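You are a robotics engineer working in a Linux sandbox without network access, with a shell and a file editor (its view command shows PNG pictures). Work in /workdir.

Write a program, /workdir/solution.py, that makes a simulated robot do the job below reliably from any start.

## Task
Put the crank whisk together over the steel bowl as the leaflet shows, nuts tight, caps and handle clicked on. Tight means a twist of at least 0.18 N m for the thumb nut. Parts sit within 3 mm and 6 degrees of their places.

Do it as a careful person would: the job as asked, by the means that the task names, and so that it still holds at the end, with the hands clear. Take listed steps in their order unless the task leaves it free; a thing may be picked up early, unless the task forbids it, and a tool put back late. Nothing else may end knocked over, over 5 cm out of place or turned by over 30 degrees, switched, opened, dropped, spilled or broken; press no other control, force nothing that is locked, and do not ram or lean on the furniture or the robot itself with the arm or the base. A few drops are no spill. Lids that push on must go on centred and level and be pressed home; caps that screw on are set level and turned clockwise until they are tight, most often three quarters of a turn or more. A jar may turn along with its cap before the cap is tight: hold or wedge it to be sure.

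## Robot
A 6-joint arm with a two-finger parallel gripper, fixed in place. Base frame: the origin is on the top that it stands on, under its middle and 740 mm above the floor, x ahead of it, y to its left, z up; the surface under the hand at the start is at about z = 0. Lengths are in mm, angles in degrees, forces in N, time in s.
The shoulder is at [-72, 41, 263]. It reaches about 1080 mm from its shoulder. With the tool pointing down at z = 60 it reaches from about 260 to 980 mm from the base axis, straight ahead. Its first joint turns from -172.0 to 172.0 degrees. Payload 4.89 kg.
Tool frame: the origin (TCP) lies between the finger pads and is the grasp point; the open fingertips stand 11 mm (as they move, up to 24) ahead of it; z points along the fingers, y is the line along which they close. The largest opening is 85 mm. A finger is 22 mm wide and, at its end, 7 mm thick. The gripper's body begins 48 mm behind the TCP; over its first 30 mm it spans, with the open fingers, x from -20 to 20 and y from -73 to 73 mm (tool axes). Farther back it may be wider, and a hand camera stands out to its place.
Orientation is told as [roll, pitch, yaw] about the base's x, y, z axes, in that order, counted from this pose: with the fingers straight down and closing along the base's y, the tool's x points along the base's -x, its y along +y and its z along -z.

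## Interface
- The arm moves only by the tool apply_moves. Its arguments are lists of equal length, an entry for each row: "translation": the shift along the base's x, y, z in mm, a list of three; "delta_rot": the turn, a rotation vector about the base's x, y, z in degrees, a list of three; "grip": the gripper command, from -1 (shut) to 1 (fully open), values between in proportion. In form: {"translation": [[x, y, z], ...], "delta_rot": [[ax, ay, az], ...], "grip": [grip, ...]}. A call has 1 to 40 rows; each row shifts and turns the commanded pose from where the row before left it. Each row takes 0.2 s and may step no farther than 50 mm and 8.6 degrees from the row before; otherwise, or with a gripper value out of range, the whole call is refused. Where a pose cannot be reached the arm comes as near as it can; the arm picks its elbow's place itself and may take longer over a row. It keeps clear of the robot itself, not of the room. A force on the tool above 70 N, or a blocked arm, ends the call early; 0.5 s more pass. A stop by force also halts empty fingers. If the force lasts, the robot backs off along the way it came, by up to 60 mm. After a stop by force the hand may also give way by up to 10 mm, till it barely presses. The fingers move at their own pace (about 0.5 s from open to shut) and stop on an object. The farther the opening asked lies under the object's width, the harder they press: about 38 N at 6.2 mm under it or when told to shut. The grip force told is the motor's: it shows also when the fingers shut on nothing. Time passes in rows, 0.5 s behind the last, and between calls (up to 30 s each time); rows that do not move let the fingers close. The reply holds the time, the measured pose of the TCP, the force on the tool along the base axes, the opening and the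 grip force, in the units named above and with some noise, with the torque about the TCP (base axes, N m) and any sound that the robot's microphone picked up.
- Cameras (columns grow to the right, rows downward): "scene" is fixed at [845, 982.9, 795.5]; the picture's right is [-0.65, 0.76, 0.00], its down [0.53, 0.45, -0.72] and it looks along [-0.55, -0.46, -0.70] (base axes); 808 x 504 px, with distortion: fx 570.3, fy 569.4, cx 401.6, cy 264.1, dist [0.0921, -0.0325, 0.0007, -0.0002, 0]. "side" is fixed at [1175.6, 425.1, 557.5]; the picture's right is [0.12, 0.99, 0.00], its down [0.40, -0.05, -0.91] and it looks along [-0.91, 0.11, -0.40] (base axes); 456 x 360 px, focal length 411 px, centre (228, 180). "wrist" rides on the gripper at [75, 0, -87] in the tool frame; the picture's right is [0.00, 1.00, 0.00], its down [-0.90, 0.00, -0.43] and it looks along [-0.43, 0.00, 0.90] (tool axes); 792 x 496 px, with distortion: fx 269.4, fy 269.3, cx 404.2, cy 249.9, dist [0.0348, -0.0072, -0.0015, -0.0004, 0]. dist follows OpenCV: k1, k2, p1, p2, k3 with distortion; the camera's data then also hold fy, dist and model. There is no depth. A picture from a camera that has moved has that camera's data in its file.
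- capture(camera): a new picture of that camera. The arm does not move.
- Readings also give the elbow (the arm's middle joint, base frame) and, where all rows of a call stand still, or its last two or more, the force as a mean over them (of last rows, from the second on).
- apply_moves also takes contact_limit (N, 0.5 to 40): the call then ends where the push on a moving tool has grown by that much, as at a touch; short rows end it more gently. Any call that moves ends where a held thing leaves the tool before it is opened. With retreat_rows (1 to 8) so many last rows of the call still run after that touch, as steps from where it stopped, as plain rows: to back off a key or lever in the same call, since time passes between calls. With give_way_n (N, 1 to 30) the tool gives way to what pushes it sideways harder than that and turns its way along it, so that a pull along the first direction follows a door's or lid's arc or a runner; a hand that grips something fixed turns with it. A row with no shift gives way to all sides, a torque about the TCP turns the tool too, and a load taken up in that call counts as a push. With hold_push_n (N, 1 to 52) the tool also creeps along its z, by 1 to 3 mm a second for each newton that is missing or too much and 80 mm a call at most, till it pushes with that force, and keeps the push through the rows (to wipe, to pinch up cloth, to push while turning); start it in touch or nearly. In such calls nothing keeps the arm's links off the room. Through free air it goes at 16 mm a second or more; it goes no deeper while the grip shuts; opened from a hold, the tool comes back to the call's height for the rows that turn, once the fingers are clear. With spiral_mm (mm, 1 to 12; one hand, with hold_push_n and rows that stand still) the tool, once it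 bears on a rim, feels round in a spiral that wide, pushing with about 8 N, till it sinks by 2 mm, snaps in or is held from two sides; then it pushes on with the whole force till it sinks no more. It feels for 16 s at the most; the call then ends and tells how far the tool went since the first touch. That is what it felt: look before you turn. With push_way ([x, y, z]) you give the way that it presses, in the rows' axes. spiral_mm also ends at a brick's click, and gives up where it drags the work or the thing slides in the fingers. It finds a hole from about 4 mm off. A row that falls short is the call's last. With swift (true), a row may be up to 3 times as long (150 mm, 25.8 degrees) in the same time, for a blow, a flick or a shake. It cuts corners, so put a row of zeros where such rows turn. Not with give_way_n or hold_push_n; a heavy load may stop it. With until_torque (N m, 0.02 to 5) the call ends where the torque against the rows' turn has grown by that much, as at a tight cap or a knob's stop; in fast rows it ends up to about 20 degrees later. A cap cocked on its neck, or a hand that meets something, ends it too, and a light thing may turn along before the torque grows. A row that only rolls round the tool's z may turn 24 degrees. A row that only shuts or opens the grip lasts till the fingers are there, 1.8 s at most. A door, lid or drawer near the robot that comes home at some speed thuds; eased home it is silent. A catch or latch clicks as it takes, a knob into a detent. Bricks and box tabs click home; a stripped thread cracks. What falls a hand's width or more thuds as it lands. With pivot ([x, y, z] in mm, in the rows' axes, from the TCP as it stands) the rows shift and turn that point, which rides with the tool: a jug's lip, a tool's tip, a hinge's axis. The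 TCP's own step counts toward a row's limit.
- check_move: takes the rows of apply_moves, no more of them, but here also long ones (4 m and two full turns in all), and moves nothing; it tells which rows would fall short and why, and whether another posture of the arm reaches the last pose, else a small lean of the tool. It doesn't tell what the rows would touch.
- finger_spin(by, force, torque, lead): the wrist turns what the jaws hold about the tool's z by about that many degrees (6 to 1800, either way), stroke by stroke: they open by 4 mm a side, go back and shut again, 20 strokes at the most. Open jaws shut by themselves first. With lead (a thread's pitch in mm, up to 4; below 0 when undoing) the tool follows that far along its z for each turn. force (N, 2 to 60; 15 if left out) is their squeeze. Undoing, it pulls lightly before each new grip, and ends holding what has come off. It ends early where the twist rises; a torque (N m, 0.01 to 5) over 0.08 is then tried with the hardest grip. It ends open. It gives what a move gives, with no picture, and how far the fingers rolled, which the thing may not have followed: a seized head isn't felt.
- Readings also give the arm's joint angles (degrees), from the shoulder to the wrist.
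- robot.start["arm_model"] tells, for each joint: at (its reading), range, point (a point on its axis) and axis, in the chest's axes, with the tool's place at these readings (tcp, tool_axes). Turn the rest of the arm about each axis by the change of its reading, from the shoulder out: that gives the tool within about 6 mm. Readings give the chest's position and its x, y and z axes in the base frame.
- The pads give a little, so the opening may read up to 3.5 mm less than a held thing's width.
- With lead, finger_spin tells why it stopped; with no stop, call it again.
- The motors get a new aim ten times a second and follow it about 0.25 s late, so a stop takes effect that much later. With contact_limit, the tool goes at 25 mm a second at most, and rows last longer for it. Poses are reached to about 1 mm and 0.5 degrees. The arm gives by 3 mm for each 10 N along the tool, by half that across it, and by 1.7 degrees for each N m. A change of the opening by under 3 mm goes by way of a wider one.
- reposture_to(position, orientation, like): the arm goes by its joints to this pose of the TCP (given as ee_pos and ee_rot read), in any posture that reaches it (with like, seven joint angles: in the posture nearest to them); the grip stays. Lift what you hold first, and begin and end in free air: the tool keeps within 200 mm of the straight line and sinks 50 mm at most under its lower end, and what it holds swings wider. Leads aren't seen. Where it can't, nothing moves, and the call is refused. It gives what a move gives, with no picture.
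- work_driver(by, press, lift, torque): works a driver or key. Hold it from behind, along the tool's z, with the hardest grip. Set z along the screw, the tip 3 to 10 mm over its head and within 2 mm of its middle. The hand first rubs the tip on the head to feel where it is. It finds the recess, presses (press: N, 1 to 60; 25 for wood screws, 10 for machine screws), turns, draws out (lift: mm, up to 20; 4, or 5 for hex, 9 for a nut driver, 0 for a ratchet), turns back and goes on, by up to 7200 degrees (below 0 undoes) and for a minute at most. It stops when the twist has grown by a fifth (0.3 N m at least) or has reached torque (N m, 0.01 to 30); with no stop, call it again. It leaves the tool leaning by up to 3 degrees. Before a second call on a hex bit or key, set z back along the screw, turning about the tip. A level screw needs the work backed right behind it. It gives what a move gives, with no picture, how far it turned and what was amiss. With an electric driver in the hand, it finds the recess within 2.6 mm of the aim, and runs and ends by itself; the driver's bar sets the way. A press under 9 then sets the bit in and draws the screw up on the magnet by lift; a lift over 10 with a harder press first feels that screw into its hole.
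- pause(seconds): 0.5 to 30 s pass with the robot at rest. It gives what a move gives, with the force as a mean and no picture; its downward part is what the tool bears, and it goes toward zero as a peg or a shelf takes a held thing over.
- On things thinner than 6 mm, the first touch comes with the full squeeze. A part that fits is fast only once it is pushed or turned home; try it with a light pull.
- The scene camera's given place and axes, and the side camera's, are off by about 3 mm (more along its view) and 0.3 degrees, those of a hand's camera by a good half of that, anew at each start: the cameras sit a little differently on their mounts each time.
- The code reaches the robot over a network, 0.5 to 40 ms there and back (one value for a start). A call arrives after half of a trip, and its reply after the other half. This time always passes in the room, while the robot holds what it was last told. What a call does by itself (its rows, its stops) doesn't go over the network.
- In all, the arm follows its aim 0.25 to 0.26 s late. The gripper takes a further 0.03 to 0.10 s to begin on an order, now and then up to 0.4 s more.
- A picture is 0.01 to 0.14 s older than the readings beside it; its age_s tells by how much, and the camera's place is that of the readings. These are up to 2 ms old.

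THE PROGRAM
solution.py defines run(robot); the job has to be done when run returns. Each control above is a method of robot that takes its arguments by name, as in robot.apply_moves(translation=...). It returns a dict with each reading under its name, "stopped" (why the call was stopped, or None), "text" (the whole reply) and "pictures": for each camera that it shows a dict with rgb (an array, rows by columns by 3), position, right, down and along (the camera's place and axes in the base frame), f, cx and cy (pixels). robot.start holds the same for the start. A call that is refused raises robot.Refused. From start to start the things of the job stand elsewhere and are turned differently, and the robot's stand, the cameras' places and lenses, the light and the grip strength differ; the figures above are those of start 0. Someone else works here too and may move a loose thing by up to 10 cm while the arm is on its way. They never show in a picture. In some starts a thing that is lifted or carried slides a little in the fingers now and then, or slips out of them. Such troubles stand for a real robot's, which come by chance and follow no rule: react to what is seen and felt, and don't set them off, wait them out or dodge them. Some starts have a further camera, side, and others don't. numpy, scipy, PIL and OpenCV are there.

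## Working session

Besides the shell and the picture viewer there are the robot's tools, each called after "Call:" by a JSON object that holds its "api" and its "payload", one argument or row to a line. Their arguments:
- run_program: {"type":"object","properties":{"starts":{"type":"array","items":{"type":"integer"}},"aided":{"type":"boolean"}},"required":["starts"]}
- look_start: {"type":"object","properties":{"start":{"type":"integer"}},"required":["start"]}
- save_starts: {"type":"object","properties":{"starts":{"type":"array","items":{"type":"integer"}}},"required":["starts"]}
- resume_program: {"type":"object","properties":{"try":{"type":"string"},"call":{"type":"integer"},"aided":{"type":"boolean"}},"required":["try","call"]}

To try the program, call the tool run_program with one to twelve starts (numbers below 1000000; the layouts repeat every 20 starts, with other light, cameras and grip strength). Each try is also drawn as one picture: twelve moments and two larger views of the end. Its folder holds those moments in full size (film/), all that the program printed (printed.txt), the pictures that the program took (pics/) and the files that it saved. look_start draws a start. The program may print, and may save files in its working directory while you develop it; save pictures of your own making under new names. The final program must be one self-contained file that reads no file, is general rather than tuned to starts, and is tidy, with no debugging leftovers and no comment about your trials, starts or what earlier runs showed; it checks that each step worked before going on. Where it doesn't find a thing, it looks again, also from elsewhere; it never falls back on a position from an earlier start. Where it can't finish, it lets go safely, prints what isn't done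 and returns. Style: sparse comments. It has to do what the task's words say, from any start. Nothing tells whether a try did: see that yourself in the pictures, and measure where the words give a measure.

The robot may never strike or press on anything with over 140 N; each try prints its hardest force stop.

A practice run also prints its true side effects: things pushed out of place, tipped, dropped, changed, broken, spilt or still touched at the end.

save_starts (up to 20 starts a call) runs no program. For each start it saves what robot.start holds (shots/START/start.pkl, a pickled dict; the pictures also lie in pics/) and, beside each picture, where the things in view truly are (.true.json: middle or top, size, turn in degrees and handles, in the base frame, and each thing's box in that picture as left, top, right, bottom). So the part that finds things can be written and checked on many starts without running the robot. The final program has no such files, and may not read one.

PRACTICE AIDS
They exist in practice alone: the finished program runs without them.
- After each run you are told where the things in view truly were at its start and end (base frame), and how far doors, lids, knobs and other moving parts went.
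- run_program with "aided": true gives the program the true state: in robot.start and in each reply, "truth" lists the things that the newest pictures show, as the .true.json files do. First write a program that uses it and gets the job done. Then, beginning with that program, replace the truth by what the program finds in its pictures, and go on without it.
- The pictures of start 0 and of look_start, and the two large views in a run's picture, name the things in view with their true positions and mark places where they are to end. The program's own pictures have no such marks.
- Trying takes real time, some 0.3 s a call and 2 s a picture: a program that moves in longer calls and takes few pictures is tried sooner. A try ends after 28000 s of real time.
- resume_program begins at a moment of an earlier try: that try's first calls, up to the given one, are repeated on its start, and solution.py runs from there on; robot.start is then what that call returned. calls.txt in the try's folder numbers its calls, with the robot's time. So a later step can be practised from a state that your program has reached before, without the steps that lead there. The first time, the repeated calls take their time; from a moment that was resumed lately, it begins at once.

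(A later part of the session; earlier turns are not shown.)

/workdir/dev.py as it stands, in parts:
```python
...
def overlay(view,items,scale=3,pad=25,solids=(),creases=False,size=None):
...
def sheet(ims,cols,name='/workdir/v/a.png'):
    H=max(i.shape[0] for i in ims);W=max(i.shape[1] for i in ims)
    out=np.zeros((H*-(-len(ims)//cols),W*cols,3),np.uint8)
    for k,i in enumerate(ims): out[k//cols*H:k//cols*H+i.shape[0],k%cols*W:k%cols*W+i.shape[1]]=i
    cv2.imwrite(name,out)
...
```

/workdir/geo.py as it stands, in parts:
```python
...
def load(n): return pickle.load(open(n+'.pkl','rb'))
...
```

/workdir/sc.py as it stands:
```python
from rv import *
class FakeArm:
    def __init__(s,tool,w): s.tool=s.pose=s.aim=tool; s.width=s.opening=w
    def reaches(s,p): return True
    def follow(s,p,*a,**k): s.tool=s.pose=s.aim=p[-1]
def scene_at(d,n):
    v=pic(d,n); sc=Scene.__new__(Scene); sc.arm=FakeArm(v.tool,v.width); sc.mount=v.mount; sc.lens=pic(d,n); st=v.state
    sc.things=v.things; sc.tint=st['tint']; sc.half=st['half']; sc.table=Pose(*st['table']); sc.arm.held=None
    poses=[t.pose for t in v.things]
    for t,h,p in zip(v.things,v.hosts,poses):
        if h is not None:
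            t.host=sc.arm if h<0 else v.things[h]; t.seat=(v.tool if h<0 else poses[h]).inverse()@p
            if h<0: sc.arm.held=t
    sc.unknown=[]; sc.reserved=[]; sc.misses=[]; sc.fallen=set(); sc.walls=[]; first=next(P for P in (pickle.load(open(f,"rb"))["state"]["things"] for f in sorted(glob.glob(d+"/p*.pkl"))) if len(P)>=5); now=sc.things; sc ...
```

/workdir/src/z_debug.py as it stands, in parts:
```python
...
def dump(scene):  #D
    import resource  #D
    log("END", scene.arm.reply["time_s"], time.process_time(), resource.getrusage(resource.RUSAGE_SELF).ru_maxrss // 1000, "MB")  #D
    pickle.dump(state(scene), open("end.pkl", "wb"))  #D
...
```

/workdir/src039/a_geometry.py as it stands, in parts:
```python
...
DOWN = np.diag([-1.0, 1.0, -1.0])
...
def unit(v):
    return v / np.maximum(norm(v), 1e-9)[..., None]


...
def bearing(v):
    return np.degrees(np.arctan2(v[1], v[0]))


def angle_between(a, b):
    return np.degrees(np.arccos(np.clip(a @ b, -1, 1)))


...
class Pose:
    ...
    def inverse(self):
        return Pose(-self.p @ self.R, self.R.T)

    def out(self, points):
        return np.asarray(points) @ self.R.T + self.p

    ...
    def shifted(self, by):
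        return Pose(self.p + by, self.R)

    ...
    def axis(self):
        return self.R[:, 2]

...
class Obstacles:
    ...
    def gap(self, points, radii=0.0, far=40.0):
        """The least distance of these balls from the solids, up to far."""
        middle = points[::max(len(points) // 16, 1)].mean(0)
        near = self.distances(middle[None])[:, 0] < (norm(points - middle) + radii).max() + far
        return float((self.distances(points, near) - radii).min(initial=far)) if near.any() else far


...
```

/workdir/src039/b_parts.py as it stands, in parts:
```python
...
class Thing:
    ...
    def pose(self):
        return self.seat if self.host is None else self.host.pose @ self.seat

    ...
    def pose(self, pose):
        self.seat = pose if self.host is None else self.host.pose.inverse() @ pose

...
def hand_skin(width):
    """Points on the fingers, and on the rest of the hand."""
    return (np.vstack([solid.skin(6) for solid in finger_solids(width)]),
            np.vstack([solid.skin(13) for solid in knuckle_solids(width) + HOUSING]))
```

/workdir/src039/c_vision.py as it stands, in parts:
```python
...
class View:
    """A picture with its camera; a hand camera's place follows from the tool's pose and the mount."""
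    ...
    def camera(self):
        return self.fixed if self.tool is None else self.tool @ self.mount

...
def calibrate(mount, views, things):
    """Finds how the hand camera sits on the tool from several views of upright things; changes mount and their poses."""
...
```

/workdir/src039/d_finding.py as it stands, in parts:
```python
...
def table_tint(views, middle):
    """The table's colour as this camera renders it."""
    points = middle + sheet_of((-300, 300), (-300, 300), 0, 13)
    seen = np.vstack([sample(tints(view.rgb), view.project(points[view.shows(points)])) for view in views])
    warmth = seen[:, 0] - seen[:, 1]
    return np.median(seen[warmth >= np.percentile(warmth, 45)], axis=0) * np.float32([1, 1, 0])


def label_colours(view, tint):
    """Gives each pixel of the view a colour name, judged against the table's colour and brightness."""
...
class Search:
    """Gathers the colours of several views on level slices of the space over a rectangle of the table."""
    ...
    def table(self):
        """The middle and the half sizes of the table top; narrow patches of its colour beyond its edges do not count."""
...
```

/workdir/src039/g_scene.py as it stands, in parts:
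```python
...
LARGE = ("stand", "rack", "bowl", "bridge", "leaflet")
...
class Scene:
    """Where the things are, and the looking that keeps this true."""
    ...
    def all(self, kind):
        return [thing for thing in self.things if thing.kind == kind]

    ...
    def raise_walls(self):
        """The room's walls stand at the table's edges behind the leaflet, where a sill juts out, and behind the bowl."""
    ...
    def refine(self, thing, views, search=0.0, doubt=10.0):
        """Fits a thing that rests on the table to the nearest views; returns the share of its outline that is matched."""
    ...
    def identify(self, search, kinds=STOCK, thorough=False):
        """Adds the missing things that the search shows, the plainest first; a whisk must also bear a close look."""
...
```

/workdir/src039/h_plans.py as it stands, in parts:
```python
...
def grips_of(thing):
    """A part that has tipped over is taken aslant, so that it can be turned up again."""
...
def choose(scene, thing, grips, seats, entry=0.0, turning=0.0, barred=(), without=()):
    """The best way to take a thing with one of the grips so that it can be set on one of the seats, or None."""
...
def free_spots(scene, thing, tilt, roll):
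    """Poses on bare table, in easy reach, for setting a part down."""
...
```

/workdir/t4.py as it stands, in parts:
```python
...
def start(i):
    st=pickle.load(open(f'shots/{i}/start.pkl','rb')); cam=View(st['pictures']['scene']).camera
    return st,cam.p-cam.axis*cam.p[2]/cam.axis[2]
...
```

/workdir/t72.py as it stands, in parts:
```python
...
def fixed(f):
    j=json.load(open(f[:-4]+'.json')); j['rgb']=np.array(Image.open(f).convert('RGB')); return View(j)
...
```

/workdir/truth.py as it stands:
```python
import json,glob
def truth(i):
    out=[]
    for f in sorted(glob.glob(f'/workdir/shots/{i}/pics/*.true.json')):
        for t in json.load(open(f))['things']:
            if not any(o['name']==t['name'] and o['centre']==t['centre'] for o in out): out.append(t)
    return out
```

```bash
cd /workdir && for r in 038_start102 037_start82 035_start62; do echo == $r; grep -n -i -E "whisk|rack" runs/$r/log.txt | cut -c1-200 | head -30; done; cat rv.py
```

```text
== 038_start102
6:  candidate rack [800.2 -183.8 0.0] 0.00 0.42 0.48
13:  candidate rack [800.2 -183.8 0.0] 0.00 0.43 0.48
14:  candidate rack [693.7 -92.3 0.0] 0.00 0.20 0.26
37:  candidate whisk [615.8 -141.7 24.6] 85.00 0.61 0.43
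38:  candidate whisk [615.8 -141.6 24.6] 85.00 0.57 0.41
39:  candidate whisk [861.1 -252.6 24.6] 85.00 0.52 0.48
40:  candidate whisk [871.1 -247.9 20.3] 81.59 0.50 0.57
41:  candidate whisk [615.8 -141.7 24.6] 85.00 0.61 0.43
42:  candidate whisk [615.8 -141.6 24.6] 85.00 0.57 0.41
43:  candidate whisk [616.0 -142.6 24.6] 85.00 0.47 0.14
44:  candidate whisk [618.2 -144.7 31.7] 80.00 0.45 0.12
45:  candidate whisk [464.4 -48.7 64.2] 55.00 0.43 0.08
46:  candidate whisk [582.7 -198.1 24.6] 85.00 0.42 0.21
47:  candidate whisk [613.9 -144.7 31.7] 80.00 0.41 0.24
48:  candidate whisk [472.8 -44.4 64.2] 55.00 0.41 0.09
49:  candidate whisk [474.7 -21.0 64.2] 55.00 0.36 0.10
50:  candidate whisk [396.2 -212.8 95.0] 18.00 0.34 0.14
51:  candidate whisk [616.4 419.6 95.0] 18.00 0.34 0.04
52:  candidate whisk [431.9 -180.6 95.0] 18.00 0.32 0.15
53:  candidate whisk [251.1 646.9 112.0] 0.00 0.28 0.02
54:  candidate whisk [226.0 621.2 112.0] 0.00 0.28 0.02
55:  candidate whisk [198.7 593.3 112.0] 0.00 0.27 0.02
63:  candidate whisk [615.8 -141.7 24.6] 85.00 0.66 0.43
64:  candidate whisk [615.8 -141.7 24.6] 85.00 0.61 0.42
65:  candidate whisk [616.6 -144.7 24.6] 85.00 0.48 0.26
66:  candidate whisk [617.0 -142.6 24.6] 85.00 0.48 0.27
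67:  candidate whisk [582.7 -198.1 24.6] 85.00 0.46 0.21
68:  candidate whisk [614.0 -153.2 31.7] 80.00 0.44 0.17
69:  candidate whisk [464.4 -48.7 64.2] 55.00 0.43 0.08
70:  candidate whisk [472.8 -44.4 64.2] 55.00 0.41 0.09
== 037_start82
6:  candidate rack [798.9 -182.6 0.0] 0.00 0.42 0.67
7:  candidate rack [696.6 -97.3 0.0] 0.00 0.22 0.35
11:  candidate rack [798.9 -182.6 0.0] 0.00 0.42 0.67
12:  candidate rack [696.6 -97.3 0.0] 0.00 0.21 0.35
33:   whisk 85.06 25.45 0.55 0.50
34:  candidate whisk [616.2 -141.8 24.6] 85.00 0.63 0.50
35:   whisk 84.78 23.21 0.33 0.36
36:  candidate whisk [856.6 -263.6 24.6] 85.00 0.47 0.36
37:   whisk 83.18 28.07 0.45 0.41
38:  candidate whisk [865.5 -252.2 24.6] 85.00 0.45 0.41
39:   whisk 86.78 26.80 0.39 0.37
40:  candidate whisk [857.9 -249.9 24.6] 85.00 0.42 0.37
41:   whisk 83.31 24.26 0.19 0.19
42:  candidate whisk [668.4 -520.0 24.6] 85.00 0.40 0.19
43:   whisk 83.60 21.72 0.25 0.20
44:  candidate whisk [664.2 -435.2 24.6] 85.00 0.38 0.20
45:   whisk 73.76 29.80 0.08 0.11
46:  candidate whisk [-14.6 337.0 31.7] 80.00 0.35 0.11
47:   whisk 79.64 23.74 0.11 0.14
48:  candidate whisk [973.9 65.5 31.7] 80.00 0.34 0.14
49:   whisk 76.98 25.32 0.14 0.14
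50:  candidate whisk [1096.9 -57.6 31.7] 80.00 0.34 0.14
51:   whisk 79.94 27.69 0.08 0.08
52:  candidate whisk [1031.2 8.2 31.7] 80.00 0.34 0.08
53:   whisk 82.71 24.13 0.09 0.09
54:  candidate whisk [1179.7 -140.3 31.7] 80.00 0.34 0.09
61:   whisk 84.78 23.21 0.33 0.36
62:  candidate whisk [856.6 -263.6 24.6] 85.00 0.47 0.36
63:   whisk 83.18 28.07 0.45 0.41
64:  candidate whisk [865.5 -252.2 24.6] 85.00 0.45 0.41
== 035_start62
6:  candidate rack [804.1 -186.0 0.0] 0.00 0.48 0.50
10:  candidate rack [804.1 -186.0 0.0] 0.00 0.48 0.50
36:   whisk 85.43 25.20 0.62 0.62
37:  candidate whisk [616.4 -142.2 24.6] 85.00 0.58 0.62
38:   whisk 93.74 22.80 0.36 0.31
39:  candidate whisk [863.9 -250.0 24.6] 85.00 0.46 0.31
40:   whisk 83.40 33.15 0.48 0.40
41:  candidate whisk [860.3 -265.8 24.6] 85.00 0.43 0.40
42:   whisk 79.23 29.56 0.64 0.45
43:  candidate whisk [859.2 -251.8 29.6] 79.23 0.42 0.64
53:   whisk 84.78 25.01 0.63 0.61
57:   whisk 79.56 30.71 0.62 0.33
58:  site whisk None 6.05
205:== whisk 0 891.40 145.40
210:  plan whisk 85.00 45.00 9 27 5.93 ([0.0 0.0 70.0])
215:== whisk 1 919.50 150.10
220:   whisk 85.42 23.41 0.74 0.70
221:  candidate whisk [585.6 -147.9 24.6] 85.00 0.69 0.70
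225:   whisk 85.92 24.80 0.63 0.63
226:  plan whisk 85.00 45.00 9 27 4.51 ([0.0 0.0 70.0])
241:== whisk 0 993.60 161.13
242:  plan whisk 79.56 90.00 33 51 22.92 ([-39.0 -22.5 4.0] [-39.0 -22.5 70.0])
257:   whisk 86.03 24.94 0.75 0.73
258:  candidate whisk [514.6 -401.4 24.6] 85.00 0.74 0.73
262:   whisk 86.06 24.65 0.65 0.64
264:== whisk 1 1056.80 176.36
265:  plan whisk 85.00 45.00 9 27 3.46 ([0.0 0.0 70.0])
285:  measure whisk [0.0 -0.0 0.0] [0.0 0.0 0.0] 0.68 3
303:  measure whisk [-0.5 0.8 0.0] [0.0 0.0 0.0] 0.69 3
from dev import *
import dev,json
dev.log=lambda *a:None
def pic(d,n,mount=None):
    p=pickle.load(open(f'{d}/p{n:03d}.pkl','rb')); v=View.__new__(View)
    v.rgb=cv2.imdecode(p['png'],1); v.focal,v.centre,v.dist,v.width=p['focal'],p['centre'],p['dist'],p['width']; v.tool=Pose(*p['tool']); v.mount=mount or Pose(*p['mount']); v.labels=None
    v.truth=p.get('truth'); v.time=p.get('time'); v.state=p['state']; v.things=[Thing(k,Pose(a,R)) for k,a,R,h in p['state']['things']]; v.hosts=[h for *_,h in p['state']['things']]
    if p['state']['tint'] is not None: label_colours(v,p['state']['tint'])
    return v
def draw(v,kinds=None,scale=1.0,crop=None):
    im=cv2.resize(v.rgb[...,::-1].copy(),None,fx=scale,fy=scale,interpolation=cv2.INTER_CUBIC if scale>1 else cv2.INTER_AREA)
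    for t in v.things:
        if len(t.shape.edges) and (kinds is None or t.kind in kinds):
            for q in Trace(v,t.shape,t.pose,[s for o in v.things if o is not t for s in o.cover],1,True).pixel: cv2.circle(im,tuple(np.rint(((q+.5)*scale-.5)*8).astype(int).tolist()),5,(255,0,255),-1,cv2.LINE_AA,3)
    if crop: im=im[int(crop[1]*scale):int(crop[3]*scale),int(crop[0]*scale):int(crop[2]*scale)]
    return im
def rundir(s): return sorted(glob.glob(f'/workdir/runs/{s}*' if '_' in s else f'/workdir/runs/*_start{s}'))[-1]
if __name__=='__main__':
    # rv.py start cols scale crop n n n
    d=rundir(sys.argv[1]); crop=None if sys.argv[4]=='-' else list(map(int,sys.argv[4].split(','))); ims=[]
    for n in sys.argv[5:]:
        im=draw(pic(d,int(n)),None,float(sys.argv[3]),crop).copy(); cv2.putText(im,n,(3,16),0,.6,(0,255,0),2); ims.append(im)
    sheet(ims,int(sys.argv[2]))
```

```bash
cd /workdir && cat dev.py; cat > fp.py <<'EOF'
# fp.py RUN cols scale first last [step]: wrist pictures of a final-build run with tool poses
from dev import *
import json,os
def fpics(run):
    d=f'/workdir/runs/{run}/pics'; names=sorted(f[:-5] for f in os.listdir(d) if f.endswith('wrist.json'))
    names.sort(key=lambda n:int(n.split('_')[0])); out=[]
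    for n in names:
        j=json.load(open(f'{d}/{n}.json')); j['rgb']=cv2.imread(f'{d}/{n}.png')[...,::-1]; j['name']=n; out.append(j)
    return out
MOUNT=Pose([75,0,-87],np.c_[[0,1,0],[-0.9,0,-0.43],[-0.43,0,0.9]]); u,s,vt=np.linalg.svd(MOUNT.R); MOUNT.R=u@vt
if __name__=='__main__':
    P=fpics(sys.argv[1]); ims=[]
    for i,j in enumerate(P):
        k=int(j['name'].split('_')[0])
        if int(sys.argv[4])<=k<=int(sys.argv[5]):
            t=View(j).fixed@MOUNT.inverse(); print(j['name'],t.p.round(),t.axis.round(2))
            im=cv2.resize(j['rgb'][...,::-1],None,fx=float(sys.argv[3]),fy=float(sys.argv[3]),interpolation=cv2.INTER_AREA).copy(); cv2.putText(im,str(k),(3,16),0,.6,(0,255,0),2); ims.append(im)
    sheet(ims,int(sys.argv[2]))
EOF
ls runs/040_start122/pics | grep wrist.png | tr '\n' ' '; grep -c capture runs/040_start122/calls.txt; grep capture runs/040_start122/calls.txt | awk '{printf "%s ",$1}'
```

```text
import glob,pickle,sys,os
for _f in sorted(glob.glob('/workdir/src/*.py')): exec(compile(open(_f).read(),_f,'exec'))
np.set_printoptions(precision=2,suppress=True,linewidth=170)
def nominal():
    s,c=np.sin(np.radians(25.46)),np.cos(np.radians(25.46))
    return Pose([75,0,-87],np.c_[[0,1,0],[-c,0,-s],[-s,0,c]])
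def loadview(n,mount):
    p=pickle.load(open(n if n.endswith('.pkl') else n+'.pkl','rb'))
    return View(p,Pose(p['ee_pos'],Rotation.from_euler('xyz',p['ee_rot'],degrees=True).as_matrix()@DOWN),p.get('grip') or 85,mount)
def overlay(view,items,scale=3,pad=25,solids=(),creases=False,size=None):
    tr=[Trace(view,sh,pose,solids,3,creases) for sh,pose in items]
    px=np.vstack([t.pixel for t in tr])
    if not len(px): px=view.project(items[0][1].p)[None]
    H,W=view.rgb.shape[:2]
    lo=np.clip(px.min(0)-pad,0,[W-9,H-9]).astype(int); hi=np.clip(px.max(0)+pad,lo+8,[W,H]).astype(int)
    if size: scale=min(size/(hi-lo).max(),8)
    im=cv2.resize(view.rgb[lo[1]:hi[1],lo[0]:hi[0],::-1].copy(),None,fx=scale,fy=scale,interpolation=cv2.INTER_CUBIC)
    for q in px: cv2.circle(im,tuple(np.rint(((q-lo+.5)*scale-.5)*8).astype(int).tolist()),8,(255,0,255),-1,cv2.LINE_AA,3)
    return im
def sheet(ims,cols,name='/workdir/v/a.png'):
    H=max(i.shape[0] for i in ims);W=max(i.shape[1] for i in ims)
    out=np.zeros((H*-(-len(ims)//cols),W*cols,3),np.uint8)
    for k,i in enumerate(ims): out[k//cols*H:k//cols*H+i.shape[0],k%cols*W:k%cols*W+i.shape[1]]=i
    cv2.imwrite(name,out)
def mount1():
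    return Pose([74.05,0.19,-87.74],turn([0.03,-0.03,-0.15])@nominal().R)
def pview(view,o,u,v,w,h,s,st=10):
    o,u,v=map(lambda a:np.asarray(a,float),(o,u,v))
    A,B=np.meshgrid((np.arange(int(w*s))+.5)/s-w/2,h/2-(np.arange(int(h*s))+.5)/s)
    uv=view.project(o+A[...,None]*u+B[...,None]*v).astype(np.float32)
    im=cv2.remap(view.rgb,uv[...,0],uv[...,1],cv2.INTER_CUBIC)[...,::-1].copy()
    import geo
    return geo.grid(im,w,h,s,st)
def tri(views,uvs):
    A=np.zeros((3,3)); b=np.zeros(3)
    for v,uv in zip(views,uvs):
        d=v.rays(np.array([uv],float))[0]; M=np.eye(3)-np.outer(d,d); A+=M; b+=M@v.camera.p
    return np.linalg.solve(A,b)
from truth import truth as _truth
KIND={'whisk stand':'stand','bowl ring':'ring','footed steel bowl':'bowl','gear bridge':'bridge','spacer':'spacer','wire whisk':'whisk','small gear':'gear','crank gear':'crank','sugar funnel':'funnel','thumb nut':'nut','spindle cap':'cap','axle cap':'blue cap','crank knob':'handle'}
def truth_poses(T):
    out=[]
    for t in T:
        k=KIND.get(t['name'],t['name']); c=np.array(t['centre'],float); P=upright([c[0],c[1],t['foot_top_z'][0]],t['yaw'])
        if k=='bridge': P=P.shifted(-27.5*P.R[:,1])
        if k=='crank': P=P.shifted(-14.5*P.R[:,0])
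        if k=='whisk': P=upright(c)
        out.append((k,P))
    return out
def loadsv(d):
    D=pickle.load(open(d+'/sv.pkl','rb'))
    for k in 'VBK':
        out=[]
        for x in D[k]: v=View.__new__(View); v.__dict__.update(x); out.append(v)
        D[k]=out
    return D
000_wrist.png 005_wrist.png 008_wrist.png 012_wrist.png 015_wrist.png 021_wrist.png 025_wrist.png 029_wrist.png 032_wrist.png 036_wrist.png 040_wrist.png 044_wrist.png 048_wrist.png 052_wrist.png 055_wrist.png 059_wrist.png 062_wrist.png 066_wrist.png 070_wrist.png 073_wrist.png 077_wrist.png 080_wrist.png 084_wrist.png 088_wrist.png 091_wrist.png 095_wrist.png 098_wrist.png 103_wrist.png 112_wrist.png 117_wrist.png 130_wrist.png 133_wrist.png 136_wrist.png 140_wrist.png 144_wrist.png 147_wrist.png 151_wrist.png 154_wrist.png 158_wrist.png 164_wrist.png 170_wrist.png 185_wrist.png 188_wrist.png 191_wrist.png 194_wrist.png 207_wrist.png 210_wrist.png 213_wrist.png 218_wrist.png 223_wrist.png 229_wrist.png 237_wrist.png 242_wrist.png 245_wrist.png 250_wrist.png 260_wrist.png 264_wrist.png 268_wrist.png 274_wrist.png 283_wrist.png 288_wrist.png 294_wrist.png 299_wrist.png 318_wrist.png 323_wrist.png 328_wrist.png 333_wrist.png 340_wrist.png 344_wrist.png 349_wrist.png 354_wrist.png 367_wrist.png 370_wrist.png 373_wrist.png 376_wrist.png 381_wrist.png 384_wrist.png 387_wrist.png 390_wrist.png 393_wrist.png 396_wrist.png 399_wrist.png 403_wrist.png 408_wrist.png 414_wrist.png 426_wrist.png 430_wrist.png 438_wrist.png 445_wrist.png 452_wrist.png 462_wrist.png 466_wrist.png 469_wrist.png 472_wrist.png 475_wrist.png 478_wrist.png 481_wrist.png 484_wrist.png 487_wrist.png 490_wrist.png 493_wrist.png 498_wrist.png 501_wrist.png 504_wrist.png 507_wrist.png 510_wrist.png 513_wrist.png 516_wrist.png 519_wrist.png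 522_wrist.png 525_wrist.png 529_wrist.png 532_wrist.png 536_wrist.png 541_wrist.png 546_wrist.png 553_wrist.png 557_wrist.png 570_wrist.png 573_wrist.png 576_wrist.png 579_wrist.png 582_wrist.png 585_wrist.png 588_wrist.png 591_wrist.png 594_wrist.png 597_wrist.png 600_wrist.png 603_wrist.png 607_wrist.png 610_wrist.png 613_wrist.png 616_wrist.png 619_wrist.png 623_wrist.png 633_wrist.png 636_wrist.png 639_wrist.png 643_wrist.png 646_wrist.png 649_wrist.png 652_wrist.png 655_wrist.png 658_wrist.png 661_wrist.png 664_wrist.png 667_wrist.png 149
4 7 10 13 14 15 18 21 24 27 30 33 36 39 42 45 48 51 54 57 60 63 66 69 72 75 78 81 85 93 98 109 112 115 118 122 125 128 131 135 140 145 159 162 165 168 179 182 185 189 194 199 207 211 214 219 228 232 236 241 250 254 260 265 281 285 290 295 302 306 310 315 326 329 332 335 339 342 345 348 351 354 357 361 366 371 383 387 394 401 408 418 421 424 427 430 433 436 439 442 445 448 452 455 458 461 464 467 470 473 476 479 482 485 489 494 499 506 510 522 525 528 531 534 537 540 543 546 549 552 555 558 561 564 567 570 574 584 587 590 593 596 599 602 605 608 611 614 617 
```

```bash
cd /workdir && sed -i 's/^MOUNT=.*/MOUNT=nominal()/' fp.py && python3 fp.py 040_start122 3 0.55 426 469
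```

```text
426_wrist [459. -72. 221.] [-0.69  0.15 -0.71]
430_wrist [ 831. -338.   83.] [ 0.22  0.65 -0.73]
438_wrist [ 798. -339.   70.] [ 0.54  0.62 -0.57]
445_wrist [ 802. -325.   84.] [ 0.52  0.4  -0.75]
452_wrist [ 809. -347.   68.] [ 0.45  0.71 -0.54]
462_wrist [ 925. -201.  238.] [ 0. -0. -1.]
466_wrist [ 840. -388.  212.] [ 0.3  0.3 -0.9]
469_wrist [ 710. -312.  212.] [ 0.43 -0.   -0.91]
```

View /workdir/v/a.png

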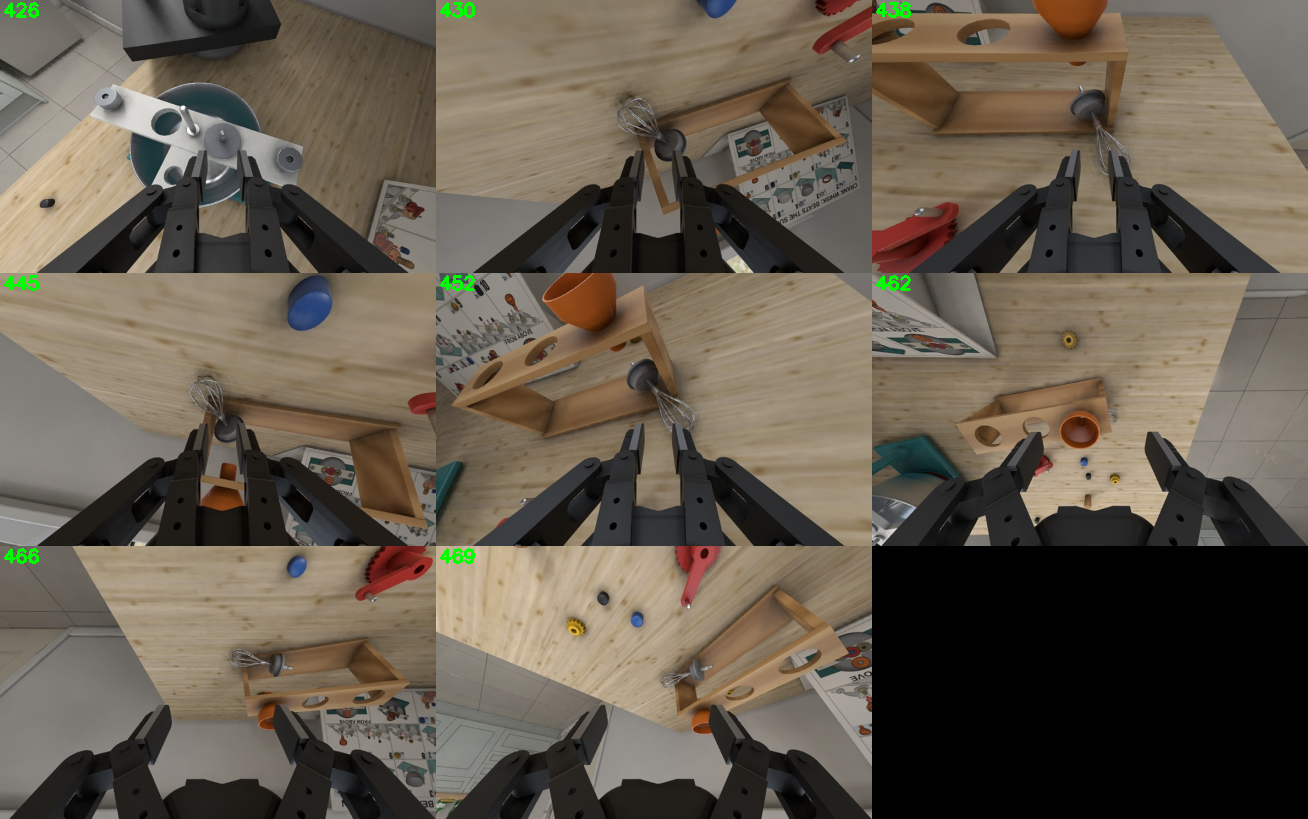

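```bash
cd /workdir && cat t93.py; cat t93.sh; grep -n -A45 "^== whisk 0" runs/038_start102/log.txt | grep -v candidate | cut -c1-160 | head -70
```

```text
# offline re-run of the survey's identify step on stored runs:  t93.py out.pkl runs...
from sc import *
import time,json,dev
def survey_views(d):
    L=open(d+'/log.txt').read().split('== ring')[0]
    ns=lambda s:[int(l.split()[1]) for l in s.splitlines() if l.strip().startswith('pic ')]
    m=max(ns(L if os.environ.get('ALL') else L.split('mount')[0])); sc,v=scene_at(d,max(ns(L))+1)
    views=[pic(d,k,sc.mount) for k in range(1,m+1)]
    for q in views: label_colours(q,sc.tint)
    for name in ('scene','side'):
        fs=sorted(glob.glob(f'{d}/pics/0*_{name}.png'))[1:2]
        for f in fs:
            P=json.load(open(f[:-3]+'json')); P['rgb']=cv2.imread(f)[...,::-1]; q=View(P); views.append(label_colours(q,table_tint([q],sc.table.p)))
    return sc,views
if __name__=='__main__':
  out={}
  for d in sys.argv[2:]:
    sc,views=survey_views(d); was=list(sc.things); sc.things=[t for t in was if t.kind in LARGE]
    sc.look_at=lambda t:[]; rec=[]; dev.log=lambda *a:rec.append(a) if a[0].strip()=='candidate' else None
    t0=time.process_time(); sc.identify(Search(views,sc.table,sc.half,sc.things)); t1=time.process_time()-t0
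    if not os.environ.get('ALL'):
        os.environ['ALL']='1'; late=survey_views(d)[1]; del os.environ['ALL']; late=[q for q in late if q.tool][len([q for q in views if q.tool]):]
    ms=[round(sc.polish(t,[q for q in late if abs(norm(q.camera.p-t.pose.p)-200)<22 and norm(q.project(t.pose.p)-q.project(q.camera.p+200*(turn(10*q.camera.R[:,0])@q.camera.axis)))<45][:3]),2) for t in sc.all('whisk')]
    off=[min((round(norm(w.pose.p-t.pose.p),1),round(angle_between(w.pose.axis,t.pose.axis),1)) for w in was if w.kind=='whisk') for t in sc.all('whisk')]
    new=[(t.kind,t.pose.p.round().tolist(),round(t.pose.tilt)) for t in sc.things if not any(w.kind==t.kind and norm(w.pose.p-t.pose.p)<10 for w in was)]
    W=[r for r in rec if r[1]=='whisk']; sure=lambda r:r[4]+2*r[5]-.5
    good=[max([sure(r) for r in W if norm(r[2]-t.pose.p)<1],default=0) for t in sc.all('whisk')]
    bad=max([sure(r) for r in W if all(norm(r[2]-t.pose.p)>15 for t in sc.all('whisk'))],default=0)
    low=min((r[4]+r[5],r[1]) for t in sc.things for r in rec if r[1]==t.kind!='whisk' and norm(r[2]-t.pose.p)<.01)
    print(d.split('/')[-1],'L%d'%(int(d.split('start')[-1])%20),len(views),'miss',sc.missing(),'new',new,np.array(ms),np.array(off).tolist(),'n %d t %.1f'%(len(W),t1),flush=True)
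export OMP_NUM_THREADS=1 OPENBLAS_NUM_THREADS=1
f=${1:-/tmp/hard.txt}
(python3 t93.py x $(sed -n '1~2p' $f) > /tmp/o1.txt 2>&1 & python3 t93.py x $(sed -n '2~2p' $f) > /tmp/o2.txt 2>&1; wait); sort -k2,2V /tmp/o1.txt /tmp/o2.txt | sed 's/miss \[\] //; s/new \[\] //'
280:== whisk 0 865.70 70.65
281-   pic 85
282-   pic 86
283-   pic 87
284-  measure bridge [-0.9 1.3 0.0] [0.0 0.0 -0.3] 0.86 3
285-  plan whisk 85.00 45.00 9 27 5.90 ([0.0 0.0 70.0])
286-   pic 88
287-  confirm [616.2 -142.1 24.6] [0.0 0.0 0.0] 0.15
288-   pic 89
289-   pic 90
290-   pic 91
291-  gone ((crank 0.68))
293-   pic 92
294-   pic 93
295-   pic 94
296-  polish 0 [599.8 -131.5 25.9] 84.47 0.51
297-TROUBLE it is not where it was 
298-== whisk 1 896.50 75.37
299-  plan whisk 84.47 45.00 9 27 4.30 ([0.0 0.0 70.0])
300-   pic 95
301-  confirm [600.8 -129.8 25.9] [1.0 1.7 0.0] 0.71
302-  width 7.80 9
303-   pic 96
304-   held [-1.3 -0.0 1.1] 0.66
305-   pic 97
306-  in hand -0.23 0.46
307-   at [-0.6 0.5 64.0] [0.0 -0.2 -0.5]
308-   at [-0.4 0.3 27.4] [1.2 0.3 -1.1]
309-   at [-0.1 0.2 8.5] [-0.5 0.2 -0.4]
310-   at [0.1 -0.0 0.8] [-0.8 -0.3 -0.5]
311-   at [0.4 -0.2 0.3] [2.5 -0.4 2.8]
312-   pic 98
313-   share -1.00
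314:== whisk 0 950.80 77.06
315-  plan whisk 80.72 90.00 33 51 22.97 ([-39.0 -22.5 4.0] [-39.0 -22.5 70.0])
316-   pic 99
317-  confirm [858.0 -251.3 31.2] [-0.0 0.3 0.0] 0.63
318-  width 36.80 33
319-   pic 100
320-   held [-1.2 0.0 0.2] 0.28
321-   way -5.22
322-   pic 101
323-  in hand -4.29 0.28
324-   pic 102
325-  confirm [463.2 -335.9 24.6] [-1.1 1.3 0.0] 0.56
326-  plan whisk 85.00 45.00 9 27 3.48 ([0.0 0.0 70.0])
327-   pic 103
328-  confirm [464.2 -334.8 24.6] [0.9 1.0 0.0] 0.69
329-  width 8.50 9
330-   pic 104
331-   held [-1.1 -0.0 0.9] 0.77
332-   pic 105
333-  in hand -0.15 0.63
334-   at [0.2 -0.0 65.5] [0.3 -0.1 -1.4]
335-   at [0.1 -0.0 30.1] [0.0 -1.2 -1.3]
336-   at [0.4 -0.2 10.4] [1.0 -0.5 -0.4]
337-   at [0.0 -0.2 0.3] [-1.0 0.7 -0.5]
338-   at [0.3 -0.0 -2.6] [-0.9 1.2 7.1]
339-   at [0.3 -0.0 -2.6] [-0.3 0.0 4.0]
340-   pic 106
341-   share -1.00
342-== gear 0 1037.20 80.33
343-   pic 107
344-   pic 108
345-   pic 109
346-  measure whisk [-0.9 0.3 0.0] [0.0 0.0 0.0] 0.55 3
347-  plan gear 0.00 0.00 27 45 3.16 ([0.0 0.0 40.0])
348-   pic 110
349-  confirm [750.3 -463.2 0.0] [0.2 -0.2 0.0] 0.57
350-  width 25.90 27
```

Call:
{"api": "save_starts", "payload": {
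  "starts": [122]
}}

```text
shots/122: start.pkl, pics/000_scene.true.json, pics/000_wrist.true.json, pics/000_side.true.json
```

```bash
cd /workdir && cat > t102.py <<'EOF'
from fp import *
import dev
dev.log=lambda *a:None
from sc import FakeArm
run='040_start122'; S=pickle.load(open('shots/122/start.pkl','rb'))
P=fpics(run)
tool0=Pose(S['ee_pos'],Rotation.from_euler('xyz',S['ee_rot'],degrees=True).as_matrix()@DOWN)
m0=tool0.inverse()@View(P[0]).fixed; mount=Pose(m0.p,m0.R); print(m0.p)
V={int(j['name'].split('_')[0]):View(j,View(j).fixed@m0.inverse(),85.,mount) for j in P}
for k in (430,438,445,452): V[k].width=25
sc=Scene.__new__(Scene); sc.arm=FakeArm(tool0,85); sc.arm.held=None; sc.mount=mount; sc.lens=View(P[0],tool0,85.,mount)
sc.things=[];sc.walls=[];sc.unknown=[];sc.reserved=[];sc.misses=[];sc.fallen=set()
cam=View(S['pictures']['scene']).camera; middle=cam.p-cam.axis*cam.p[2]/cam.axis[2]
views=[V[k] for k in (5,8,12,15)]; sc.tint=table_tint(views,middle)
for v in V.values(): label_colours(v,sc.tint)
for name in ('scene','side'):
    for f in sorted(glob.glob(f'runs/{run}/pics/0*_{name}.png'))[1:2]:
        Q=json.load(open(f[:-3]+'json')); Q['rgb']=cv2.imread(f)[...,::-1]; q=View(Q); views.append(label_colours(q,table_tint([q],middle)))
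sc.table,sc.half=Search(views,Pose(middle),(950,950)).table()
sc.look_at=lambda t,*a:[]
sc.identify(Search(views,sc.table,sc.half),LARGE); sc.raise_walls()
show=lambda t:print(t.kind,t.pose.p,round(t.pose.yaw,1),round(t.pose.tilt,1),round(bearing(t.pose.axis),1))
for t in sc.things: show(t)
for k in V:
    if k<104: print(k,V[k].camera.p.round(),(V[k].camera.p-V[k].camera.p[2]/V[k].camera.axis[2]*V[k].camera.axis).round())
del sc.look_at
pickle.dump((sc,views,V),open('/tmp/s122.pkl','wb'))
EOF
python3 t102.py
```

```text
[ 74.1   0.  -87. ]
stand [384.93 -96.87   0.  ] 58.0 0.0 0.0
bowl [383.34 296.38   0.  ] 46.0 0.0 0.0
bridge [573.54  27.99   0.  ] -43.6 0.0 0.0
leaflet [667.84 110.95   0.  ] -44.0 0.0 0.0
rack [ 802.89 -185.24    0.  ] 139.9 0.0 0.0
0 [ 239. -560.  450.] [ 454. -560.    0.]
5 [ 585. -139.  500.] [ 317. -257.    0.]
8 [475. -97. 500.] [ 595. -366.    0.]
12 [ 434. -206.  500.] [702. -87.  -0.]
15 [ 542. -248.  499.] [422.  22.   0.]
21 [489. 391. 276.] [156. 391.   0.]
25 [ 490. -422.  277.] [ 726. -182.    0.]
29 [163. 392. 276.] [497. 390.   0.]
32 [131. 358. 275.] [131.  22.   0.]
36 [ 781. -165.  347.] [ 782. -331.    0.]
40 [588. -63. 348.] [ 472. -180.    0.]
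44 [261. 485. 348.] [261. 319.   0.]
48 [553. 161. 276.] [318. -75.   0.]
52 [612.  66. 209.] [541.  -5.   0.]
55 [477. 122. 167.] [622. -22.   0.]
59 [477. -68. 168.] [621.  76.  -0.]
62 [ 572. -108.  167.] [571.  96.   0.]
66 [ 525. -236.  174.] [675. -86.   0.]
70 [524. -53. 174.] [ 675. -204.    0.]
73 [706. -53. 174.] [ 556. -202.    0.]
77 [875. -68. 235.] [ 873. -353.    0.]
80 [ 633. -249.  160.] [1085. -249.    0.]
84 [ 704. -420.  160.] [1024. -100.    0.]
88 [ 226. -298.  168.] [ 371. -154.    0.]
91 [ 408. -115.  166.] [ 266. -258.    0.]
95 [546.  99. 167.] [404. -42.   0.]
98 [365. 100. 166.] [508. -43.   0.]
103 [200. 149. 202.] [212. 151.   0.]
```

```bash
cd /workdir && cat > t103.py <<'EOF'
from fp import *
import dev
dev.log=lambda *a:None
from sc import FakeArm
sc,views,V=pickle.load(open('/tmp/s122.pkl','rb'))
show=lambda t:print(t.kind,t.pose.p,round(t.pose.yaw,1),round(t.pose.tilt,1),round(bearing(t.pose.axis),1))
views+=[V[k] for k in (21,25,29,32,36,40,44,48)]; close=[V[k] for k in (52,55,59,62)]
bridge=sc.all('bridge')[0]; sc.refine(bridge,close[-1:],10); sc.refine(bridge,close)
calibrate(sc.mount,[v for v in views[::2]+close if v.tool],[bridge,*sc.all('stand')]); print(sc.mount.p)
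for t in sc.things:
    if t is not bridge: print(sc.refine(t,views+close,12),end=' '); show(t)
sc.look_at=lambda t,*a:[V[k] for k in ((66,70,73) if t.pose.p[0]<700 else (77,80,84))]
dev.log=lambda *a:print(*a) if 'polish' in a[0] else None
sc.identify(Search(views+close,sc.table,sc.half,sc.things))
for t in sc.things: show(t)
del sc.look_at
pickle.dump((sc,views,V),open('/tmp/s122b.pkl','wb'))
w=[t for t in sc.all('whisk') if t.pose.p[0]>700][0]; r=sc.all('rack')[0]
sheet([overlay(V[k],[(w.shape,w.pose)],pad=60,size=420) for k in (77,80,84,430,438,445,452)]+[overlay(V[k],[(r.shape,r.pose)],size=420) for k in (80,430,438,452)],4)
EOF
python3 t103.py
```

```text
[ 74.04   0.06 -89.18]
0.7928266132260389 stand [384.28 -97.12   0.  ] 57.8 0.0 0.0
0.7384001654191096 bowl [382.37 300.74   0.  ] 46.0 0.0 0.0
0.0 leaflet [667.84 110.95   0.  ] -44.0 0.0 0.0
0.7591507105777661 rack [ 803.89 -183.89    0.  ] 139.8 0.0 0.0
  polish 0 [ 859.96 -252.06   30.99] 79.35771611540936 0.6457722808860094
  polish 0 [ 616.99 -141.75   24.6 ] 85.0 0.5897265116822421
  polish 0 [ 858.87 -251.65   31.07] 79.72881958443467 0.6388523907555534
stand [384.28 -97.12   0.  ] 57.8 0.0 0.0
bowl [382.37 300.74   0.  ] 46.0 0.0 0.0
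bridge [573.82  28.65   0.  ] -43.5 0.0 0.0
leaflet [667.84 110.95   0.  ] -44.0 0.0 0.0
rack [ 803.89 -183.89    0.  ] 139.8 0.0 0.0
funnel [ 864.56 -235.39   84.  ] 46.0 0.0 0.0
ring [214.14 101.4    0.  ] 46.0 0.0 0.0
crank [ 642.99 -260.95    0.  ] -13.9 0.0 0.0
blue cap [ 736.03 -348.66    0.  ] 46.0 0.0 0.0
handle [ 629.7 -466.3    0. ] 46.0 0.0 0.0
gear [ 751.21 -462.57    0.  ] 46.0 0.0 0.0
gear [ 944.49 -116.      0.  ] 46.0 0.0 0.0
whisk [ 616.99 -141.75   24.6 ] 55.4 85.0 55.4
whisk [ 858.87 -251.65   31.07] 82.4 79.7 75.8
spacer [ 668.32 -432.42    0.  ] 46.0 0.0 0.0
spacer [ 648.67 -159.19    0.  ] 46.0 0.0 0.0
nut [ 676.85 -515.64    0.  ] 46.0 0.0 0.0
nut [ 922.11 -403.8     0.  ] 46.0 0.0 0.0
cap [ 702.27 -398.47    0.  ] 46.0 0.0 0.0
cap [ 416.19 -417.49    0.  ] 46.0 0.0 0.0
```

View /workdir/v/a.png

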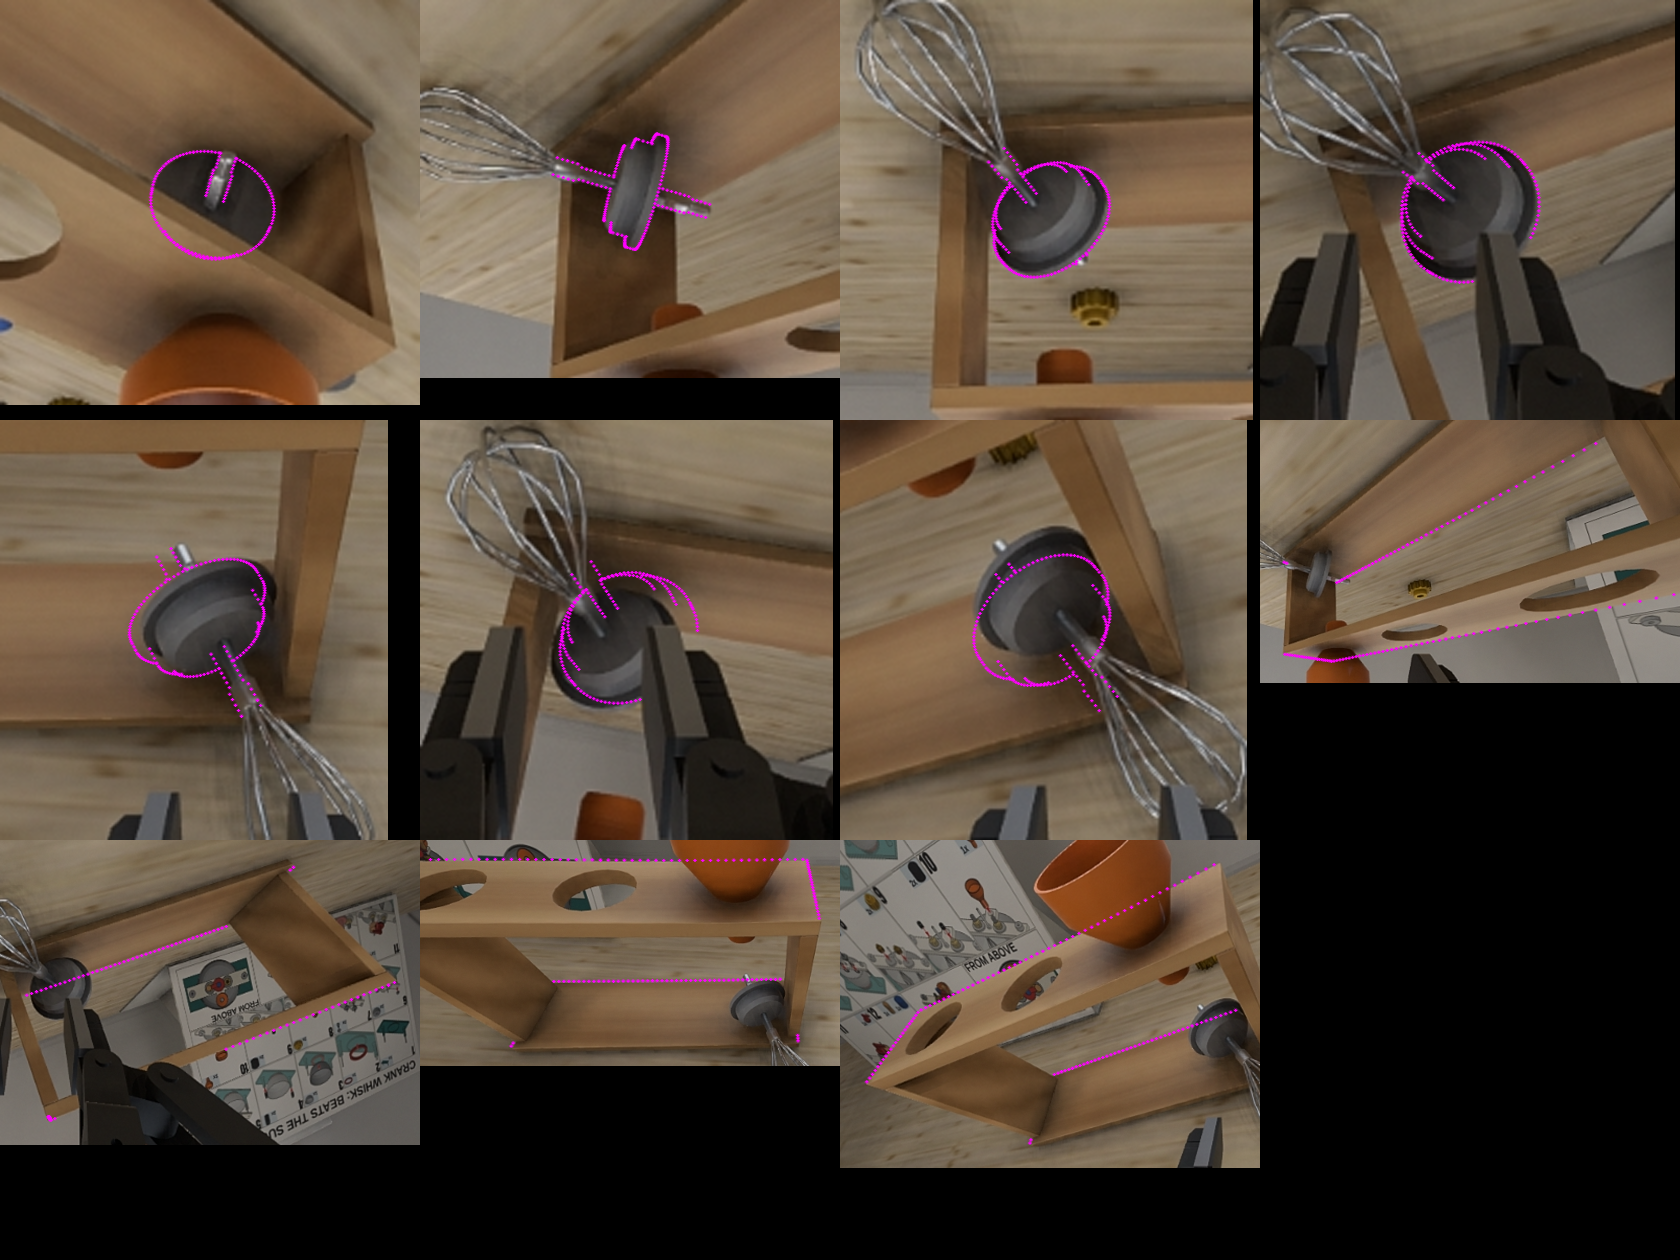

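```bash
cd /workdir && cat > t104.py <<'EOF'
from fp import *
import dev
dev.log=lambda *a:None
from sc import FakeArm
sc,views,V=pickle.load(open('/tmp/s122b.pkl','rb'))
sc.things=[t for t in sc.things if t.kind not in('spacer','nut','bridge','ring','bowl')]
w=[t for t in sc.all('whisk') if t.pose.p[0]>700][0]; r=sc.all('rack')[0]
for k in (430,438,445,452):
    m=sc.refine(w,[V[k]],5,doubt=4); t=w.pose.inverse()@V[k].tool; print(k,m,w.pose.p,'tool in whisk',t.p,t.axis,t.R[:,1], 'lean',angle_between(t.axis,-Z))
sc,views,V=pickle.load(open('/tmp/s122b.pkl','rb'))
sc.things=[t for t in sc.things if t.kind not in('spacer','nut','bridge','ring','bowl')]
w=[t for t in sc.all('whisk') if t.pose.p[0]>700][0]; r=sc.all('rack')[0]
spots=free_spots(sc,w,85,0)
for g in grips_of(w):
    p=choose(sc,w,[g],spots)
    if p:
        tool=w.pose@p.spin@g.tool; f,h=hand_skin(round(g.opening))
        print(g.width,g.opening,round(g.cost,1),round(p.cost,1),round(angle_between(g.tool.axis,-Z)),(tool.p+p.back).round(),tool.axis,unit(p.back),'own',[round(Obstacles(w.solids).gap(tool.shifted(s*p.back).out(np.vstack([f,h]))),1) for s in (0,.1,.2,.3,.5,.7)],'rack',[round(Obstacles(r.solids).gap(tool.shifted(s*p.back).out(np.vstack([f,h]))),1) for s in (0,.2)],p.lift[0])
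EOF
python3 t104.py
```

```text
430 0.5978745468173708 [ 858.83 -252.59   31.07] tool in whisk [-66.39  10.99 -79.5 ] [ 0.84 -0.09  0.54] [-0.24  0.83  0.51] lean 122.79214740569884
438 0.578773746721793 [ 862.53 -253.13   31.07] tool in whisk [-56.01  36.39 -91.85] [ 0.69 -0.34  0.64] [-0.09 -0.91 -0.4 ] lean 129.76994361430815
445 0.5162059810969073 [ 870.7  -246.12   31.07] tool in whisk [-68.54  37.72 -87.94] [ 0.83 -0.36  0.41] [0.25 0.92 0.3 ] lean 114.51635295587035
452 0.4594313988946085 [ 869.47 -245.86   31.07] tool in whisk [ -57.11   20.09 -107.25] [ 0.68 -0.18  0.71] [ 0.25 -0.86 -0.45] lean 135.57720960183235
7 17 14.8 26.8 105 [ 797. -300.   81.] [ 0.68  0.23 -0.69] [-0.68 -0.23  0.69] own [4.0, 4.0, 4.1, 6.7, 12.9, 22.8] rack [1.2, 8.7] [-22.5  -38.97   4.  ]
7 17 14.8 26.9 105 [ 797. -300.   81.] [ 0.68  0.23 -0.69] [-0.68 -0.23  0.69] own [4.0, 4.0, 4.1, 6.7, 12.9, 22.8] rack [1.2, 8.7] [-22.5  -38.97   4.  ]
33 51 20.0 22.8 90 [ 824. -338.   95.] [ 0.19  0.13 -0.97] [-0.19 -0.13  0.97] own [8.0, 8.0, 9.1, 11.6, 19.6, 29.9] rack [20.8, 31.9] [-22.5  -38.97   4.  ]
33 51 20.8 23.5 105 [ 833. -361.   90.] [ 0.09  0.42 -0.9 ] [-0.09 -0.42  0.9 ] own [8.0, 8.0, 8.4, 10.1, 17.0, 26.4] rack [28.5, 38.4] [-22.5  -38.97   4.  ]
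33 51 20.8 23.3 105 [ 833. -361.   90.] [ 0.09  0.42 -0.9 ] [-0.09 -0.42  0.9 ] own [8.0, 8.0, 8.4, 10.1, 17.0, 26.4] rack [28.5, 38.4] [-22.5  -38.97   4.  ]
33 51 21.5 24.1 120 [ 828. -378.   78.] [ 0.14  0.63 -0.76] [-0.14 -0.63  0.76] own [8.0, 8.0, 8.0, 8.8, 14.0, 23.2] rack [29.9, 40.0] [-22.5  -38.97   4.  ]
33 51 21.5 25.0 120 [ 828. -378.   78.] [ 0.14  0.63 -0.76] [-0.14 -0.63  0.76] own [8.0, 8.0, 8.0, 8.8, 14.0, 23.2] rack [29.9, 40.0] [-22.5  -38.97   4.  ]
33 43 22.0 24.8 90 [ 824. -338.   95.] [ 0.19  0.13 -0.97] [-0.19 -0.13  0.97] own [4.1, 4.0, 4.9, 7.5, 16.0, 26.7] rack [20.8, 31.9] [-22.5  -38.97   4.  ]
33 43 22.8 25.5 105 [ 833. -361.   90.] [ 0.09  0.42 -0.9 ] [-0.09 -0.42  0.9 ] own [4.0, 4.0, 4.2, 6.0, 13.2, 23.2] rack [27.6, 37.3] [-22.5  -38.97   4.  ]
33 43 22.8 25.3 105 [ 833. -361.   90.] [ 0.09  0.42 -0.9 ] [-0.09 -0.42  0.9 ] own [4.0, 4.0, 4.2, 6.0, 13.2, 23.2] rack [27.6, 37.3] [-22.5  -38.97   4.  ]
33 43 23.5 26.1 120 [ 828. -378.   78.] [ 0.14  0.63 -0.76] [-0.14 -0.63  0.76] own [4.0, 4.0, 4.0, 4.7, 10.0, 19.9] rack [28.7, 40.0] [-22.5  -38.97   4.  ]
33 43 23.5 27.0 120 [ 828. -378.   78.] [ 0.14  0.63 -0.76] [-0.14 -0.63  0.76] own [4.0, 4.0, 4.0, 4.7, 10.0, 19.9] rack [28.7, 40.0] [-22.5  -38.97   4.  ]
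```

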